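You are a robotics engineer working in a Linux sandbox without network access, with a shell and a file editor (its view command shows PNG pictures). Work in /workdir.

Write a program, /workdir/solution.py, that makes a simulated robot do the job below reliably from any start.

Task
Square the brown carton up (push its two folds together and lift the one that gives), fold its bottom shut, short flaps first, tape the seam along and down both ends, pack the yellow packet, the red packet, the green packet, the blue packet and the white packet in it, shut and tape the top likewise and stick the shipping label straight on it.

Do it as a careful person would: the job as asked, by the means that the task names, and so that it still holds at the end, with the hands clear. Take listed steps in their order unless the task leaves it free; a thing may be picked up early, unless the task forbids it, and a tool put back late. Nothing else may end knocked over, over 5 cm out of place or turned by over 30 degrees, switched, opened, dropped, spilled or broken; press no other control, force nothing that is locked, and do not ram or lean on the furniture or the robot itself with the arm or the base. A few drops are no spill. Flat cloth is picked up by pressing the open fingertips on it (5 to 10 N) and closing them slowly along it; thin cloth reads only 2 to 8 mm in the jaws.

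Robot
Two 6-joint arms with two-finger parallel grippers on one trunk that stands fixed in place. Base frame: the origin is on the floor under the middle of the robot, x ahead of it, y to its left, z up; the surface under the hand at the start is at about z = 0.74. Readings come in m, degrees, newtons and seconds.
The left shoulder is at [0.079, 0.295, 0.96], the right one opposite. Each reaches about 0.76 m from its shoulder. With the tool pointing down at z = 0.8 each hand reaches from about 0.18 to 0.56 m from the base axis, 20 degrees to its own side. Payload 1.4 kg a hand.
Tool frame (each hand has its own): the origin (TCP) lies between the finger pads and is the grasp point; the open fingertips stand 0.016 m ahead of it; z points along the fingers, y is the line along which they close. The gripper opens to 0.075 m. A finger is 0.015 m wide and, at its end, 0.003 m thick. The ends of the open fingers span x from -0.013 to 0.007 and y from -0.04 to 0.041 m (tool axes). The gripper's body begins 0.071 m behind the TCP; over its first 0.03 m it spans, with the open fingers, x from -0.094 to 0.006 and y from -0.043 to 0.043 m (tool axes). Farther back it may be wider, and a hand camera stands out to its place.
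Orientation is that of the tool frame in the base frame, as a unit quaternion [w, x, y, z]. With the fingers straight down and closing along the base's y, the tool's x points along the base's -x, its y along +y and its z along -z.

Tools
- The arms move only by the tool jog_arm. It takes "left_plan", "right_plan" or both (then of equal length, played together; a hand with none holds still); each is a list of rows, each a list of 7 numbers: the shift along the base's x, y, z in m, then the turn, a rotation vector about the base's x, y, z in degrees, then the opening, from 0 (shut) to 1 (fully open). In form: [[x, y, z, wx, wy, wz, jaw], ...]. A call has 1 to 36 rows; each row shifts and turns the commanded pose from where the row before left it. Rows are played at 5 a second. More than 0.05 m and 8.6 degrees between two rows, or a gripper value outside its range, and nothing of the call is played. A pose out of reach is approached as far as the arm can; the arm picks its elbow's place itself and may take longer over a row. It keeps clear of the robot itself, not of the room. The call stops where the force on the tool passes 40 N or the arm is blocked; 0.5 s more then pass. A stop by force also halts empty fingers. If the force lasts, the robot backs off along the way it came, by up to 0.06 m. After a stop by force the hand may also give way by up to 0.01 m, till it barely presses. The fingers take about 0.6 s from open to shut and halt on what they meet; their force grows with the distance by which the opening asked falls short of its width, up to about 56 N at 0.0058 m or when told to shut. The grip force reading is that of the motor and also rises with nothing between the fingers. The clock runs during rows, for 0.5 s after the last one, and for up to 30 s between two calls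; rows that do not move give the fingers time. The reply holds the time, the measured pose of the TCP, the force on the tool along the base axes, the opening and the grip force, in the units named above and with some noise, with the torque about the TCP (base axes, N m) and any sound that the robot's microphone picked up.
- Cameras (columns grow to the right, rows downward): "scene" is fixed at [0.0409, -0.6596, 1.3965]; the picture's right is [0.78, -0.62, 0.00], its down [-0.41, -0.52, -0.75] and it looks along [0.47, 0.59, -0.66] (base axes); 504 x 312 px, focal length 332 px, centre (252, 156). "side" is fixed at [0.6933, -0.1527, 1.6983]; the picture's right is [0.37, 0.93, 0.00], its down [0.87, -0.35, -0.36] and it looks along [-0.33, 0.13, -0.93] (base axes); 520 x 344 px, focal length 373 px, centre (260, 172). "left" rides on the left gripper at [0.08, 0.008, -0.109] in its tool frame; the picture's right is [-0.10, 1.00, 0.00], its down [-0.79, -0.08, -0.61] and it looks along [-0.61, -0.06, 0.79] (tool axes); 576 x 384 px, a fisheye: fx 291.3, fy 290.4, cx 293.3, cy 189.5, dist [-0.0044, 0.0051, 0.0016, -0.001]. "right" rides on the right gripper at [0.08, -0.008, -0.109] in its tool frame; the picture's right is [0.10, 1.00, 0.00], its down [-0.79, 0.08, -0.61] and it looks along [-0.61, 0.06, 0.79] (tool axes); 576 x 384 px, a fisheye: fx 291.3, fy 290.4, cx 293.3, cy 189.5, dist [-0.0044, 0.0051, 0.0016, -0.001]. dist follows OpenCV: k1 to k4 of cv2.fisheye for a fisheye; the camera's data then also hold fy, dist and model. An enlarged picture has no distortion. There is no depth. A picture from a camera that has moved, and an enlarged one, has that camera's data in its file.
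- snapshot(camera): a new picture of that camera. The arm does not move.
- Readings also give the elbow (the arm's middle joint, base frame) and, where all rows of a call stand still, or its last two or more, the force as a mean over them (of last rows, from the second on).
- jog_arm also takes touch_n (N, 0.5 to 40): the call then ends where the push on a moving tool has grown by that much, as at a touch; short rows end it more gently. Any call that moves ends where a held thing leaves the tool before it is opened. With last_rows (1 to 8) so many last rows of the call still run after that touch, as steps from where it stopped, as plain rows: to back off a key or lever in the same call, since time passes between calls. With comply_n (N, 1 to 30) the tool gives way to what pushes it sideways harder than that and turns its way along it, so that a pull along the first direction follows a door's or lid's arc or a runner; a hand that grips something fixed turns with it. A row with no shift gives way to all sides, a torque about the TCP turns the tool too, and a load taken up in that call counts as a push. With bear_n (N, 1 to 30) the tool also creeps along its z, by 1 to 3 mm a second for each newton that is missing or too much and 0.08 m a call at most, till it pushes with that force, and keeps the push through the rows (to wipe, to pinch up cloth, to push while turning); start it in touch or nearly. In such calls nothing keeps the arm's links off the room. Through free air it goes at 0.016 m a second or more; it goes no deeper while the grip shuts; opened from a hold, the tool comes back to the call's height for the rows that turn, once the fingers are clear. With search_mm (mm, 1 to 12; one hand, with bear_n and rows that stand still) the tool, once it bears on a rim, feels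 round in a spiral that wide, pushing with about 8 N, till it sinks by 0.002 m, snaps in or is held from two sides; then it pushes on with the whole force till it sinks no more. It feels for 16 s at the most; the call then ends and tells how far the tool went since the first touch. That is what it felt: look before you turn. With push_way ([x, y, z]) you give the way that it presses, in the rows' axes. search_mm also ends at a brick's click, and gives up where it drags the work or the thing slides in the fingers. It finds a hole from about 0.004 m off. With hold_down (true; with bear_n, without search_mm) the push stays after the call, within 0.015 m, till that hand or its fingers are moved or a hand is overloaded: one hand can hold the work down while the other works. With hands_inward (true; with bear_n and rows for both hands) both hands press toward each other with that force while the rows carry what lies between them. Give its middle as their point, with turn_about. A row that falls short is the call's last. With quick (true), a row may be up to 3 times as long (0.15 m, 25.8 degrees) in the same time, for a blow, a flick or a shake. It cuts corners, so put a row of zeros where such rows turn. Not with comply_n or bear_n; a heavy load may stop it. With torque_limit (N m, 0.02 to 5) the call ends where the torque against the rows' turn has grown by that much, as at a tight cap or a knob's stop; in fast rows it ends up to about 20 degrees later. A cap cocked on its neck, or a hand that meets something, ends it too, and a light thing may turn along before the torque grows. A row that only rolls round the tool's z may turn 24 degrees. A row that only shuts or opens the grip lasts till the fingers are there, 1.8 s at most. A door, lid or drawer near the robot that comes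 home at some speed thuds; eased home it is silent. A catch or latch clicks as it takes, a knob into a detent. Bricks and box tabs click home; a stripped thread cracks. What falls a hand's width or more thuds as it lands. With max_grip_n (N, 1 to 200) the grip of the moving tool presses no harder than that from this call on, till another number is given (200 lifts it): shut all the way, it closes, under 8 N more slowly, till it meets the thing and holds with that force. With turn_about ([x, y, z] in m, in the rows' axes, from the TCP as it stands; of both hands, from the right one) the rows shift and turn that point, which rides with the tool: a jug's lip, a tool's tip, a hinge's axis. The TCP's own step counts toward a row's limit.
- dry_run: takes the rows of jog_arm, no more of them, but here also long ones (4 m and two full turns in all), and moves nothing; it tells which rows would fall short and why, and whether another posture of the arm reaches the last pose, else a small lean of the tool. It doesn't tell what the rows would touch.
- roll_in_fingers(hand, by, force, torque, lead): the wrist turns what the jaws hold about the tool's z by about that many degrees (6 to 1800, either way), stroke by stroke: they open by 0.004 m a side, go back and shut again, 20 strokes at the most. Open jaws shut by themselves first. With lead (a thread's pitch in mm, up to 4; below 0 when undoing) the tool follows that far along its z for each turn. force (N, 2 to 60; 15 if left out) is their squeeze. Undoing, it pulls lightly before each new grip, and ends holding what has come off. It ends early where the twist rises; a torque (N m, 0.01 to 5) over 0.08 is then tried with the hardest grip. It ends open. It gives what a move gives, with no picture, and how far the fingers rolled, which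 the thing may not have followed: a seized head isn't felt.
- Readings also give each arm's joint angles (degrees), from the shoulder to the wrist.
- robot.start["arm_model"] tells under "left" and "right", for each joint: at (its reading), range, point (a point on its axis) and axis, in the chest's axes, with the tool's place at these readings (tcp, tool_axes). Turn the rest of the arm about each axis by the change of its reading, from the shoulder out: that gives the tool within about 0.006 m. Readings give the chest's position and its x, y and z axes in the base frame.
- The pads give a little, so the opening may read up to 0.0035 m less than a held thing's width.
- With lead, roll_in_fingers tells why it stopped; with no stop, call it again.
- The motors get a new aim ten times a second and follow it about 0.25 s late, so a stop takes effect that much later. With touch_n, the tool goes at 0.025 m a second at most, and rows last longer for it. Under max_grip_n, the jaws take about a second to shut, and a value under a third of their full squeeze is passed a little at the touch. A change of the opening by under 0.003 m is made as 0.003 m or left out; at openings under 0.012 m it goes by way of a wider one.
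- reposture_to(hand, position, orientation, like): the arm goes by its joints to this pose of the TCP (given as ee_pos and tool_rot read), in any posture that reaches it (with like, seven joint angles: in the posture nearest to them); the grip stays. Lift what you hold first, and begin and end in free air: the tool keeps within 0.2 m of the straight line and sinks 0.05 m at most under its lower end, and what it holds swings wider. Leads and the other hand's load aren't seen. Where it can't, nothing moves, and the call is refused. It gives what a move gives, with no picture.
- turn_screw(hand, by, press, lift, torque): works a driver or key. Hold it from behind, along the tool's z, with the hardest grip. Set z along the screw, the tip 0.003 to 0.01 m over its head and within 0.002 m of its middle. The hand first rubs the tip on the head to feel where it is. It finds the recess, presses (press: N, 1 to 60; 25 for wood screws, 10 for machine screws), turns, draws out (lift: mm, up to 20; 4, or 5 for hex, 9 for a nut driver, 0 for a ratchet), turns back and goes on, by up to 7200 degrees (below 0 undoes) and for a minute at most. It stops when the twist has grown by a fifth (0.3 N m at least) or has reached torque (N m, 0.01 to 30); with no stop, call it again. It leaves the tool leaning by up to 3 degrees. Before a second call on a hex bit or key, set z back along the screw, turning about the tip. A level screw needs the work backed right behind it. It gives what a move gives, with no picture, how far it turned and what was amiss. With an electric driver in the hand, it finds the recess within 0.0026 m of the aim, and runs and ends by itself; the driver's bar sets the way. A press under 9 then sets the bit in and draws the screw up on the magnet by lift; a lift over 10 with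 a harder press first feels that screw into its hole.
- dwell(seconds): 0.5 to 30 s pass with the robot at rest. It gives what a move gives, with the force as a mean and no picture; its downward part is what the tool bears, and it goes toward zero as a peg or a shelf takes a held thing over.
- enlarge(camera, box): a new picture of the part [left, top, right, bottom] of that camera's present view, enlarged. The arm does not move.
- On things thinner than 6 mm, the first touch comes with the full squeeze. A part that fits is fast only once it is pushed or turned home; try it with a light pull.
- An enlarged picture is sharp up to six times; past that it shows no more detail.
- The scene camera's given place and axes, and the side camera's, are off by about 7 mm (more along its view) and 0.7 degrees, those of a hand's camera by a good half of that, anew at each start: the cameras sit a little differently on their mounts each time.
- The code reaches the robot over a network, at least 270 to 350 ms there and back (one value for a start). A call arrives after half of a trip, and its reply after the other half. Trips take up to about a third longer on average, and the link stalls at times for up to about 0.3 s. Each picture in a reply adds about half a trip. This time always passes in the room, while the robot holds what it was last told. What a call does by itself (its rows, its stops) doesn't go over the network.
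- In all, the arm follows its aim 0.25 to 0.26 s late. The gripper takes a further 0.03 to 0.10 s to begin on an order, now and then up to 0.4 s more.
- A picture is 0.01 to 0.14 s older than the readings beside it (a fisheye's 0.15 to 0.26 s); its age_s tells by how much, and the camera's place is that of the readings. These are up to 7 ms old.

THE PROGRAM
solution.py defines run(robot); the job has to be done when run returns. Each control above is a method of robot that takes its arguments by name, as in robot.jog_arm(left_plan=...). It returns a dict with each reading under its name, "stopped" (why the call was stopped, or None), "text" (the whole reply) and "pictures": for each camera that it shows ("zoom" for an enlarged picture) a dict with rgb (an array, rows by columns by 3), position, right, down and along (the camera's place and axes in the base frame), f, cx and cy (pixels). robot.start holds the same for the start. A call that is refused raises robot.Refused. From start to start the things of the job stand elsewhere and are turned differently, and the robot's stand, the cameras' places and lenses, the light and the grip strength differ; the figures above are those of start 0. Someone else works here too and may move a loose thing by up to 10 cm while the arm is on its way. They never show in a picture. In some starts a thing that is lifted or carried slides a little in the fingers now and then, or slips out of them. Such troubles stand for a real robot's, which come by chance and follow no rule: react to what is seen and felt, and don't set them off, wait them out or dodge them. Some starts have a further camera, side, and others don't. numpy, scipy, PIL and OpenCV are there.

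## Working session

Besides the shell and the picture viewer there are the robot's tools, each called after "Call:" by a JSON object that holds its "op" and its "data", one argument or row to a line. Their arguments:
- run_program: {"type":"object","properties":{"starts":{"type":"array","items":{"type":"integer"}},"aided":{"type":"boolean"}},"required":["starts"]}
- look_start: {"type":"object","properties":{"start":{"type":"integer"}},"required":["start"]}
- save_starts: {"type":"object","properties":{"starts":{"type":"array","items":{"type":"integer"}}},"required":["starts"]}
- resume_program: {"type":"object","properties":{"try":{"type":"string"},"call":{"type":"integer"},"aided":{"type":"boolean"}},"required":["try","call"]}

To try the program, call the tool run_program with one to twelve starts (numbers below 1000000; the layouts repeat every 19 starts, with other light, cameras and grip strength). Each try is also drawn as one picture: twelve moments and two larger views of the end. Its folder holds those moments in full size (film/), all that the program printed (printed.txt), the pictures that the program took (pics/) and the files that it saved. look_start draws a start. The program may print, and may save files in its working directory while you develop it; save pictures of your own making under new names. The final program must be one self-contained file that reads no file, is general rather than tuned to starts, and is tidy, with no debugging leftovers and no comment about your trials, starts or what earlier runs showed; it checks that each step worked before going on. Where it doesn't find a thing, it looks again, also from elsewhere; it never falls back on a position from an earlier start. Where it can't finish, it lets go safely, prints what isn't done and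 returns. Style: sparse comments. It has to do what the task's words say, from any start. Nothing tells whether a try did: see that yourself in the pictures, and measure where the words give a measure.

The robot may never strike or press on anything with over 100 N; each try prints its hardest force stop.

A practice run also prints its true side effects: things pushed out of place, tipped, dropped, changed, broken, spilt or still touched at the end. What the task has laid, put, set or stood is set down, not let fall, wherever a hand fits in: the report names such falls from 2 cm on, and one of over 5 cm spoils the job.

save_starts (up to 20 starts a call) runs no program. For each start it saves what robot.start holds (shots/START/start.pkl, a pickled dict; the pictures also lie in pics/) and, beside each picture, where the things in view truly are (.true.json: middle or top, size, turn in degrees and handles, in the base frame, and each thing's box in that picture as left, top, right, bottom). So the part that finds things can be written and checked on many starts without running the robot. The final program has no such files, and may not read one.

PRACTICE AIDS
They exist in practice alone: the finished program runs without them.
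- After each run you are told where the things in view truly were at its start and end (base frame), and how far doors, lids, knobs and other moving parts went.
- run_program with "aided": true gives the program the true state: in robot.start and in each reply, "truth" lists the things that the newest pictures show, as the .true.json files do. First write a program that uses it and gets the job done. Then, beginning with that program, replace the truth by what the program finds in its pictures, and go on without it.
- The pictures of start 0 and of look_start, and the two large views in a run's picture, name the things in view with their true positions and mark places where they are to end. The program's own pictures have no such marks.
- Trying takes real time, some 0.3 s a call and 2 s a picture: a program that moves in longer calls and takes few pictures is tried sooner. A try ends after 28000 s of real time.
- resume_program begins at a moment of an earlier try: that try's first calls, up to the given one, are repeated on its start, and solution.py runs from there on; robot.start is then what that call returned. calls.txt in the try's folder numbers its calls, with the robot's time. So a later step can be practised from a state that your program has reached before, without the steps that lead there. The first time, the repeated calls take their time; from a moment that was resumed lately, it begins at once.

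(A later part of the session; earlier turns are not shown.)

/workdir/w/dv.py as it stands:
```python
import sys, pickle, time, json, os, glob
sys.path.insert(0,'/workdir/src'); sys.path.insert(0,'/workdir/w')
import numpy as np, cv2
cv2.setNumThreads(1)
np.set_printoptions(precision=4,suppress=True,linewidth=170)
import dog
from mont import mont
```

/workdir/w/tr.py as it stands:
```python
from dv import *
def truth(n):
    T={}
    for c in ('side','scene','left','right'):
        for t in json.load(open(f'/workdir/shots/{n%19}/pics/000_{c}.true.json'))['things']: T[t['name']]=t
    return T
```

```bash
cd /workdir; cat src/rig.py
```

```text
from arm import *

# ---------------------------------------------------------------- motion

NO_BALLS = np.zeros((0, 4))
PARK = {h: pose((0.27, -0.47 * SIDE[h], 1.0), DOWN) for h in HANDS}


class Press:
    """A tool pose at which a point (the fingertip if none is given) is to exert a force."""

    def __init__(self, T, force, point=None):
        self.T, self.force = T, force
        self.point = apply(T, FINGERTIP) if point is None else point


class Load:
    """What a hand carries, in its tool frame."""

    def __init__(self, balls=NO_BALLS, weight=0.0, middle=np.zeros(3)):
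        self.balls, self.weight, self.middle = balls, weight, middle


class Rig:
    """Both arms. Poses given and returned are true ones; the joints' offsets are allowed for here."""

    def __init__(self, robot):
        self.robot, self.reply = robot, robot.start
        self.arm = {h: Arm(h, self.reply['arm_model'][h], vec(*self.reply['chest position'])) for h in HANDS}
        self.sent = {h: self.read(h) for h in HANDS}
        self.unsure = {h: False for h in HANDS}
        self.jaw = {h: min(self.opening(h), STROKE) for h in HANDS}
        self.load = {h: Load() for h in HANDS}
        self.things = {}
        self.heard = []

    def call(self, name, **args):
        try:
            reply = getattr(self.robot, name)(**args)
        except self.robot.Refused as refusal:
            raise Trouble(f'{name} was refused: {refusal}') from None
        if 'left_ee_pos' in reply:
            self.reply = reply
        self.heard += re.findall(r'heard: (.*)', reply.get('text') or '')
        return reply

    def read(self, h):
        w, x, y, z = self.reply[h + '_tool_rot']
        return pose(self.reply[h + '_ee_pos'], Rotation.from_quat([x, y, z, w]).as_matrix())

    def joints(self, h):
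        return self.arm[h].ik(self.read(h))[0] + self.arm[h].offset

    def aimed(self, h):
        return self.arm[h].ik(self.sent[h])[0] + self.arm[h].offset

    def tool(self, h):
        return self.arm[h].fk(self.joints(h))

    def opening(self, h):
        return self.reply[h + '_opening']

    def force(self, h):
        return vec(*self.reply[h + '_ft_force'])

    def lead(self, h, q):
        arm, load = self.arm[h], self.load[h]
        return arm.give(q, apply(arm.fk(q), load.middle), Z * load.weight) if load.weight else 0

    def command(self, h, goal):
        arm = self.arm[h]
        T = goal.T if isinstance(goal, Press) else goal
        q, margin = arm.ik(T)
        if margin < 1:
            near = arm.nearest(T, keep=1.5)
            q, margin = arm.ik(near)
            if margin < 0 or angle(T, near) > 20:
                raise Trouble(f'the {h} hand cannot reach {T[:3, 3].round(3)}')
        lead = self.lead(h, q) + (arm.give(q, goal.point, goal.force) if isinstance(goal, Press) else 0)
        return arm.fk(np.clip(q - arm.offset + lead, arm.lo + 0.7, arm.hi - 0.7))

    def play(self, paths, jaw=None, step=0.03, turn=7.0, hold=0, **options):
        """Plays commanded poses, the same number for each hand; True if it ended at a touch."""
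        self.jaw.update({h: w for h, w in (jaw or {}).items() if w is not None})
        track = {h: [self.sent[h]] for h in paths}
        for ends in zip(*paths.values()):
            legs = [(h, track[h][-1], end) for h, end in zip(paths, ends)]
            n = max(max(norm((b - a)[:3, 3]) / step, angle(a, b) / turn, 1) for _, a, b in legs)
            n = math.ceil(n - 1e-6)
            for h, a, b in legs:
                track[h] += [blend(a, b, (k + 1) / n) for k in range(n)]
        for h in track:
            track[h] += track[h][-1:] * hold
        for first in range(0, len(next(iter(track.values()))) - 1, 36):
            plans = {}
            for h, poses in track.items():
                part = poses[first:first + 37]
                plans[h + '_plan'] = [[*map(float, (b - a)[:3, 3]), *map(float, np.degrees(logr(b[:3, :3] @ a[:3, :3].T))),
                                       float(min(1.0, self.jaw[h] / STROKE))] for a, b in zip(part, part[1:])]
                self.sent[h] = part[-1]
            reply = self.call('jog_arm', **plans, **options)
            short = re.search(r'.*out of reach.*', reply['text'])
            if reply['stopped'] or short:
                for h in track:
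                    self.sent[h], self.unsure[h] = self.read(h), True
                if 'touch_n' in options and not short and 'limit' not in reply['stopped']:
                    return True
                raise Trouble(reply['stopped'] or short.group())
        return False

    def move(self, h, goals, jaw=None, **options):
        goals = goals if isinstance(goals, list) else [goals]
        return self.play({h: [self.command(h, g) for g in goals]}, {h: jaw}, **options)

    def move_both(self, pairs, **options):
        return self.play({h: [self.command(h, pair[k]) for pair in pairs] for k, h in enumerate(HANDS)}, **options)

    def grip(self, h, jaw, force=None, hold=3):
        options = {} if force is None else {'max_grip_n': force}
        self.play({h: [self.sent[h]]}, {h: jaw}, hold=hold, **options)
        return self.opening(h)

    def settle(self, h, T, within=0.002):
        """Takes out what the soft joints trail; for free air."""
        now = self.tool(h)
        if norm((T - now)[:3, 3]) > within:
            self.play({h: [pose(self.sent[h][:3, 3] + 0.8 * (T - now)[:3, 3], self.sent[h][:3, :3])]})

    def boxes(self, ignore=()):
        return [box for name, boxes in self.things.items() if name not in ignore for box in boxes]

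    def room(self, h, q, jaw=None, ignore=(), other=True, load=None):
        """Clearance of the arm at joints q from the table, the things, the trunk and the other arm."""
        arm, load = self.arm[h], self.load[h].balls if load is None else load
        hull = arm.balls(q)
        fine = arm.balls(q, np.vstack([hand_balls(self.jaw[h] if jaw is None else jaw), load]))[..., 4:, :]
        room = np.minimum(box_gap(fine, self.boxes(ignore)), (fine[..., 2] - fine[..., 3]).min(-1) - TABLE)
        room = np.minimum(room, trunk_gap(np.concatenate([hull[..., 4:, :], fine[..., 11:, :]], -2)))
        if other:
            o = OTHER[h]
            theirs = self.arm[o].balls(self.aimed(o), np.vstack([HULL_BALLS, self.load[o].balls]))
            room = np.minimum(room, gap(arm.balls(q, np.vstack([HULL_BALLS, load])), theirs) - 0.02)
        return room

    def route(self, h, a, b, margin, **what):
        """A list of postures from a to b with free straight joint moves between them, or None."""
        arm, ends = self.arm[h], np.array([a, b])
        at_ends = self.room(h, ends, **what)

        def free(p, q):
            path = np.linspace(p, q, int(np.abs(q - p).max() / 2.5) + 2)
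            allowed = (at_ends - 0.002 + 0.0006 * np.abs(path[:, None] - ends).max(-1)).min(-1)
            return (self.room(h, path, **what) >= np.minimum(allowed, margin)).all()

        if free(a, b):
            return [a, b]
        rng = np.random.default_rng(0)
        away = [arm.nearest(shifted(backed(T, back), Z * up)) for T in arm.fk(ends)
                for back, up in ((0.04, 0), (0.1, 0), (0, 0.04), (0, 0.09), (0, 0.15), (0, 0.22), (0.05, 0.1))]
        away, reach = arm.ik(np.array(away))
        wild = a + rng.uniform(0, 1, (400, 1)) * (b - a) + rng.normal(0, 1, (400, 6)) * (20, 25, 25, 30, 25, 25)
        wild = wild[(arm.margin(wild) > 6) & (wild[:, 2] > 35) & (np.abs(wild[:, 4] - 90) < 70)]
        wild = wild[(np.abs(arm.ik(arm.fk(wild))[0] - wild).max(-1) < 1) & (arm.fk(wild)[:, 2, 2] < 0)]
        nodes = np.vstack([ends, away[reach > 2], wild[self.room(h, wild, **what) > margin + 0.01][:70]])
        cost = norm((nodes[:, None] - nodes) * (1.5, 1.5, 1, 0.7, 0.7, 0.4)) + 8
        known = set()
        for _ in range(400):
            before = dijkstra(cost, directed=False, indices=1, return_predecessors=True)[1]
            if before[0] < 0:
                break
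            chain = [0]
            while chain[-1] != 1:
                chain.append(before[chain[-1]])
            for i, j in zip(chain, chain[1:]):
                if (i, j) not in known and not free(nodes[i], nodes[j]):
                    cost[i, j] = cost[j, i] = 0
                    break
                known.add((i, j))
            else:
                return list(nodes[chain])
        return None

    def travel(self, h, goal, jaw=None, ignore=(), step=0.045, hold=0):
        """Goes round everything to a pose or a posture."""
        arm = self.arm[h]
        if goal.shape == (4, 4):
            goal, margin = arm.ik(arm.nearest(goal, keep=2))
            if margin < 0:
                raise Trouble(f'the {h} hand cannot get there')
        what = dict(jaw=max(self.opening(h), jaw or 0), ignore=ignore)
        for margin in (0.025, 0.01, 0.002):
            route = self.route(h, self.joints(h), goal, margin, **what)
            if route:
                break
        else:
            raise Trouble(f'no free way for the {h} hand')
        poses = []
        for p, q in zip(route, route[1:]):
            line = np.linspace(p, q, 60)
            line = arm.fk(np.clip(line - arm.offset + self.lead(h, line), arm.lo + 0.7, arm.hi - 0.7))
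            last = line[0]
            for T, after in zip(line[1:], line[2:]):
                if norm((after - last)[:3, 3]) > step or angle(after, last) > 8:
                    poses.append(T)
                    last = T
            poses.append(line[-1])
        self.play({h: poses}, {h: jaw}, step=0.049, turn=8.5, hold=hold)
        if self.unsure[h]:
            x, y, z, w = map(float, Rotation.from_matrix(self.sent[h][:3, :3]).as_quat())
            self.call('reposture_to', hand=h, position=[*map(float, self.sent[h][:3, 3])], orientation=[w, x, y, z],
                      like=[*map(float, self.reply[h + '_joint angles'])])
            self.unsure[h] = False

    def travel_both(self, pair, jaws=(None, None), ignore=()):
        goals, jaws = dict(zip(HANDS, pair)), dict(zip(HANDS, jaws))
        postures = {h: self.arm[h].ik(goals[h])[0] for h in HANDS}
        apart = {h: gap(self.arm[h].balls(postures[h]), self.arm[OTHER[h]].balls(self.aimed(OTHER[h]))) for h in HANDS}
        first = max(HANDS, key=apart.get)
        if apart[first] < 0.04:
            self.park(OTHER[first])
        for h in (first, OTHER[first]):
            self.travel(h, goals[h], jaws[h], ignore)

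    def park(self, h, jaw=None):
        if norm((self.tool(h) - PARK[h])[:3, 3]) > 0.03:
            self.travel(h, PARK[h], jaw)
```

```bash
cd /workdir; cat src/eyes.py; cat solution.py; cat w/t27.py
```

```text
from rig import *

# ---------------------------------------------------------------- cameras

LOOKING_POSTURES = np.array([
    [-21, -33, 160, 18, 48, 64], [-17, 35, 89, 73, 41, 109], [40, 54, 42, 63, 86, 72], [66, -21, 159, 12, 152, -72],
    [68, 0, 145, -15, 139, -103], [56, 27, 93, 73, 121, -103], [24, 30, 66, 78, 69, -104],
    [-18, -28, 110, 69, 74, -91], [-25, 5, 85, 72, 90, 0]], float)


class Picture:
    """An image with its camera; T is the camera's pose (x right, y down, z along)."""

    def __init__(self, name, data):
        self.name, self.rgb = name, np.ascontiguousarray(data['rgb'])
        self.h, self.w = self.rgb.shape[:2]
        U, _, V = np.linalg.svd(np.column_stack([data['right'], data['down'], data['along']]))
        self.T = pose(data['position'], U @ V)
        self.f = vec(data['f'], data.get('fy', data['f']))
        self.c = vec(data['cx'], data['cy']) - 0.5
        self.k = np.array(data['dist']) if data.get('model') == 'fisheye' else None
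        self.hidden = self.grey = self.state = None

    def bend(self, th):
        t2 = th * th
        return th * (1 + t2 * (self.k[0] + t2 * (self.k[1] + t2 * (self.k[2] + t2 * self.k[3]))))

    def project(self, P):
        C = (P - self.T[:3, 3]) @ self.T[:3, :3]
        if self.k is None:
            return C[..., :2] / np.maximum(C[..., 2:], 1e-3) * self.f + self.c
        r = np.hypot(C[..., 0], C[..., 1]) + 1e-12
        th = np.minimum(np.arctan2(r, C[..., 2]), 1.9)
        return C[..., :2] * (self.bend(th) / r)[..., None] * self.f + self.c

    def bearings(self, uv):
        m = (uv - self.c) / self.f
        if self.k is None:
            return unit(np.concatenate([m, np.ones_like(m[..., :1])], -1))
        r = norm(m) + 1e-12
        th = r.copy()
        for _ in range(4):
            th += r - self.bend(th)
        return np.concatenate([m * (np.sin(th) / r)[..., None], np.cos(th)[..., None]], -1)

    def inside(self, uv, border=0):
        return ((uv >= border) & (uv <= (self.w - 1 - border, self.h - 1 - border))).all(-1)

    def sample(self, image, uv):
        return image[np.clip(np.rint(uv[..., 1]), 0, self.h - 1).astype(int),
                     np.clip(np.rint(uv[..., 0]), 0, self.w - 1).astype(int)]

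    def shows(self, P):
        uv = self.project(P)
        return self.inside(uv, 2) & ~self.sample(self.hidden, uv)

    def hide(self, groups):
        """Marks the pixels behind the convex hull of each group of spheres."""
        mask = np.zeros((self.h, self.w), np.uint8)
        turns = np.linspace(0, 2 * np.pi, 12, endpoint=False)[:, None]
        for balls in groups:
            ray = balls[:, :3] - self.T[:3, 3]
            seen = ray @ self.T[:3, 2] > np.maximum(0.025, balls[:, 3])
            if seen.any():
                a = unit(np.cross(ray[seen], self.T[:3, 0]))[:, None]
                b = np.cross(unit(ray[seen])[:, None], a)
                rim = balls[seen, None, :3] + (a * np.cos(turns) + b * np.sin(turns)) * balls[seen, None, 3:]
                uv = np.clip(self.project(rim).reshape(-1, 2), -5000, 5000)
                cv2.fillConvexPoly(mask, cv2.convexHull(uv.astype(np.int32)), 1)
        if self.k is not None:
            cv2.circle(mask, tuple(int(c) for c in self.c), int(self.f[0] * 1.08) + 100, 1, 200)
        self.hidden = mask > 0


class Eyes:
    """Takes pictures with the hand cameras and gives them the places from which they were truly taken."""

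    def __init__(self, rig):
        self.rig = rig
        self.mount = {h: inv(rig.read(h)) @ Picture(h, rig.reply['pictures'][h]).T for h in HANDS}
        self.grey = {h: None for h in HANDS}

    def take(self, h):
        rig = self.rig
        for _ in range(4):
            before = rig.read(h)
            picture = Picture(h, rig.call('snapshot', camera=h)['pictures'][h])
            if angle(before, rig.read(h)) < 0.12 and norm((before - rig.read(h))[:3, 3]) < 0.0005:
                break
        picture.state = {k: (rig.arm[k].ik(rig.read(k))[0], rig.opening(k), rig.load[k].balls) for k in HANDS}
        self.locate(picture)
        return picture

    def locate(self, picture):
        groups, n = [], len(FINGER_BALLS)
        for h, (q, opening, load) in picture.state.items():
            arm, own = self.rig.arm[h], picture.name == h
            if own:
                picture.T = arm.fk(q + arm.offset) @ self.mount[h]
            B = arm.balls(q + arm.offset, np.vstack([hand_balls(opening), load])) + (0, 0, 0, 0.003 if own else 0.008)
            hand = B[15 + 2 * n:]
            groups += [B[k:k + 2] for k in range(14)] + [B[15:15 + n], B[15 + n:15 + 2 * n], hand[:10], hand[9:11]]
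            groups += [hand[k:k + 1] for k in range(15, len(hand))] + ([] if own else [hand[10:15]])
        picture.hide(groups)
        picture.grey = self.grey[picture.name]

    def calibrate(self):
        """Finds the joints' offsets and the cameras' mounts from views of the table; returns views and seen points."""
        rig, pictures = self.rig, []
        for h in HANDS:
            rig.park(OTHER[h])
            for q in LOOKING_POSTURES:
                rig.travel(h, q, STROKE, hold=2)
                pictures.append(self.take(h))
        points = self.adjust(pictures, *tracks(pictures))
        table = np.pad(grid(np.arange(0.3, 0.6, 0.01), np.arange(-0.55, 0.15, 0.01)), ((0, 0), (0, 1))) + Z * TABLE
        for h in HANDS:
            seen = np.vstack([p.sample(p.rgb, p.project(table))[p.shows(table)] for p in pictures if p.name == h]) + 4.0
            seen = seen[(seen.mean(1) > 70) & (seen.mean(1) < 205)]
            warmth = seen[:, 0] / seen[:, 2]
            self.grey[h] = np.median(seen[np.abs(warmth / np.percentile(warmth, 20) - 1) < 0.06], 0)
        for p in pictures:
            self.locate(p)
        return pictures, points

    def adjust(self, pictures, view, point, bearing, points):
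        """Bundle adjustment over the offsets and the mounts."""
        arms = self.rig.arm
        spread = np.tile([2, 0.5, 0.5, 3, 2, 3, 0.004, 0.004, 0.006, 0.007, 0.007, 0.007], 2)

        def model(x):
            x = (x * spread).reshape(2, 12)
            return {h: (x[k, :6], self.mount[h] @ pose(x[k, 6:9], rotv(x[k, 9:]))) for k, h in enumerate(HANDS)}

        def cameras(x):
            M = model(x)
            return np.array([arms[p.name].fk(p.state[p.name][0] + M[p.name][0]) @ M[p.name][1] for p in pictures])

        x, start = np.zeros(len(spread)), points.copy()
        for turn in range(24):
            T = cameras(x)
            if turn % 6 == 0:
                moved = [cameras(x + 0.01 * e) for e in np.eye(len(x))]
                slope = np.stack([np.c_[(M - T)[:, :3, 3], logr(M[:, :3, :3] @ T[:, :3, :3].transpose(0, 2, 1))]
                                  for M in moved], -1) / 0.01
            d = points[point] - T[view, :3, 3]
            u, ray = unit(d), np.einsum('nij,nj->ni', T[view, :3, :3], bearing)
            miss = (u - ray) * 300
            weight = 0.7 / np.sqrt(1 + (norm(miss) / max(0.7, 20 * 0.7 ** turn)) ** 2)[:, None]
            Jp = (np.eye(3) - u[:, :, None] * u[:, None]) * (300 * weight / norm(d)[:, None])[..., None]
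            Jr = np.cross(ray[:, None], -np.eye(3)) * 300 * weight[..., None]
            Jx, e = np.concatenate([-Jp, Jr], 2) @ slope[view], miss * weight
            V = np.tile(np.eye(3) * 10, (len(points), 1, 1))
            W, g = np.zeros((len(points), 3, len(x))), (points - start) * 10
            np.add.at(V, point, Jp.transpose(0, 2, 1) @ Jp)
            np.add.at(W, point, Jp.transpose(0, 2, 1) @ Jx)
            np.add.at(g, point, np.einsum('nij,ni->nj', Jp, e))
            V, J = np.linalg.inv(V), Jx.reshape(-1, len(x))
            VW = V @ W
            H = J.T @ J - W.reshape(-1, len(x)).T @ VW.reshape(-1, len(x)) + 25 * np.eye(len(x))
            dx = -np.linalg.solve(H, J.T @ e.ravel() - np.einsum('nik,ni->k', VW, g) + 25 * x)
            x += dx
            points -= np.einsum('nij,nj->ni', V, g) + VW @ dx
        good = norm(miss) < 1.5
        if min(sum(np.sum(good & (view == k)) > 12 for k, p in enumerate(pictures) if p.name == h) for h in HANDS) < 5:
            raise Trouble('the cameras could not be calibrated')
        for h, (offset, mount) in model(x).items():
            arms[h].offset, self.mount[h] = offset, mount
        for p in pictures:
            self.locate(p)
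        return points[np.bincount(point, good) >= 3]


def tracks(pictures):
    """Features seen in several pictures: picture, point and bearing of each sighting, and the points' rough places."""
    res, corner = 0.00125, vec(0.15, -0.62, TABLE + 0.025)
    plane = corner + np.pad(grid(np.arange(560), np.arange(850)) * res, ((0, 0), (0, 1))).reshape(560, 850, 3)
    sift, found = cv2.SIFT_create(1500, contrastThreshold=0.015), []
    for p in pictures:
        uv = cv2.resize(p.project(plane[2::5, 2::5]).astype(np.float32), (850, 560))
        flat = cv2.remap(cv2.cvtColor(p.rgb, cv2.COLOR_RGB2GRAY), uv, None, cv2.INTER_CUBIC)
        usable = cv2.erode(cv2.remap(np.uint8(~p.hidden), uv, None, cv2.INTER_NEAREST), np.ones((11, 11)), borderValue=0)
        keys, looks = sift.detectAndCompute(flat, usable)
        at = corner + np.array([[k.pt[1] * res, k.pt[0] * res, 0] for k in keys]).reshape(-1, 3)
        found.append((at, unit((at - p.T[:3, 3]) @ p.T[:3, :3]), looks, np.array([k.angle for k in keys])))
    parent = {}

    def root(a):
        while parent.setdefault(a, a) != a:
            a = parent[a]
        return a

    for (i, A), (j, B) in itertools.combinations(enumerate(found), 2):
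        if min(len(A[0]), len(B[0])) < 10:
            continue
        a, b = np.array([(m.queryIdx, m.trainIdx) for m, n in cv2.BFMatcher().knnMatch(A[2], B[2], 2)
                         if m.distance < 0.72 * n.distance], int).reshape(-1, 2).T
        near = (norm(A[0][a] - B[0][b]) < 0.09) & (np.abs(wrap(A[3][a] - B[3][b])) < 25)
        a, b = a[near], b[near]
        if len(a) >= 10:
            fits = cv2.findEssentialMat(A[1][a, :2] / A[1][a, 2:], B[1][b, :2] / B[1][b, 2:], np.eye(3), cv2.RANSAC, 0.99, 0.004)[1]
            if fits is not None and fits.sum() >= 10:
                for m, n in zip(a[fits.ravel() > 0], b[fits.ravel() > 0]):
                    parent[root((i, m))] = root((j, n))
    groups = {}
    for sighting in list(parent):
        groups.setdefault(root(sighting), []).append(sighting)
    groups = [g for g in groups.values() if len(g) >= 3 and len({i for i, _ in g}) == len(g)]
    if len(groups) < 40:
        raise Trouble('too little is seen to calibrate the cameras')
    view, point, bearing = zip(*[(i, n, found[i][1][m]) for n, g in enumerate(groups) for i, m in g])
    places = [np.mean([found[i][0][m] for i, m in g], 0) for g in groups]
    return np.array(view), np.array(point), np.array(bearing), np.array(places)
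import sys; sys.path.insert(0,'/workdir/w')
from dv import *
import eyes
from eyes import *
def run(robot):
    sys.stdout=open('log.txt','w',buffering=1); dog.start(900,300); robot=dog.Petted(robot)
    rig=Rig(robot); E=Eyes(rig); M=dict(E.mount)
    rig.things['unknown']=[Box(pose((.65,0,TABLE)),(1,2,.2)),Box(pose((.8,0,.9)),(.44,2,.6))]
    call=rig.call
    def c2(name,**a):
        b={h:rig.read(h) for h in HANDS}; r=call(name,**a)
        if name=='snapshot': h=a['camera']; print(h[0],'%.2f/%.1f'%(angle(b[h],rig.read(h)),1000*norm((b[h]-rig.read(h))[:3,3])),end=' ')
        return r
    rig.call=c2
    P,pts=E.calibrate(); print('t',rig.reply['time_s']); del rig.call
    for h in HANDS: D=inv(M[h])@E.mount[h]; print(h,rig.arm[h].offset.round(2),(D[:3,3]*1000).round(1),np.degrees(logr(D[:3,:3])).round(2),E.grey[h])
    rig.reply.pop('pictures',None); rig.robot=None; pickle.dump((rig,E,P,M,pts),open('state.pkl','wb')); rig.robot=robot
from tr import *
from eyes import *
for d in sorted(glob.glob('../runs/%s_*'%sys.argv[1])):
    n=int(d.split('start')[1])
    rig,E,P,M,_=pickle.load(open(d+'/state.pkl','rb')); T=truth(n); P=P[:18]
    for h in HANDS: rig.arm[h].offset*=0
    E.mount=dict(M)
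    for p in P: E.locate(p)
    view,point,bearing,pts=tracks(P); E.adjust(P,view,point,bearing,pts)
    TT=np.array([p.T for p in P]); u=unit(pts[point]-TT[view,:3,3]); loc=np.einsum('nji,nj->ni',TT[view,:3,:3],u); e=(loc-bearing)[:,:2]*300
    print(n,'points',len(pts),'per view',np.bincount(view,minlength=18).tolist())
    print('   med',[round(float(np.median(norm(e[view==k]))),1) if (view==k).any() else 0 for k in range(18)])
    both=[len({v//9 for v in view[point==i]})==2 for i in range(len(pts))]; print('   shared',sum(both))
    for name in [c+' packet' for c in('yellow','red','green','blue','white')]+['shipping label']:
        t=T[name]; d=apply(inv(placed(*t['centre'][:2],t['foot_top_z'][1],t['yaw'])),pts); m=(abs(d[:,:2])<np.array(t['size'][:2])/2-.006).all(1)&(abs(d[:,2])<.015)
        if m.any(): print('    ',name,m.sum(),'dz %.1f'%(np.median(d[m,2])*1000),end='')
    print()
```

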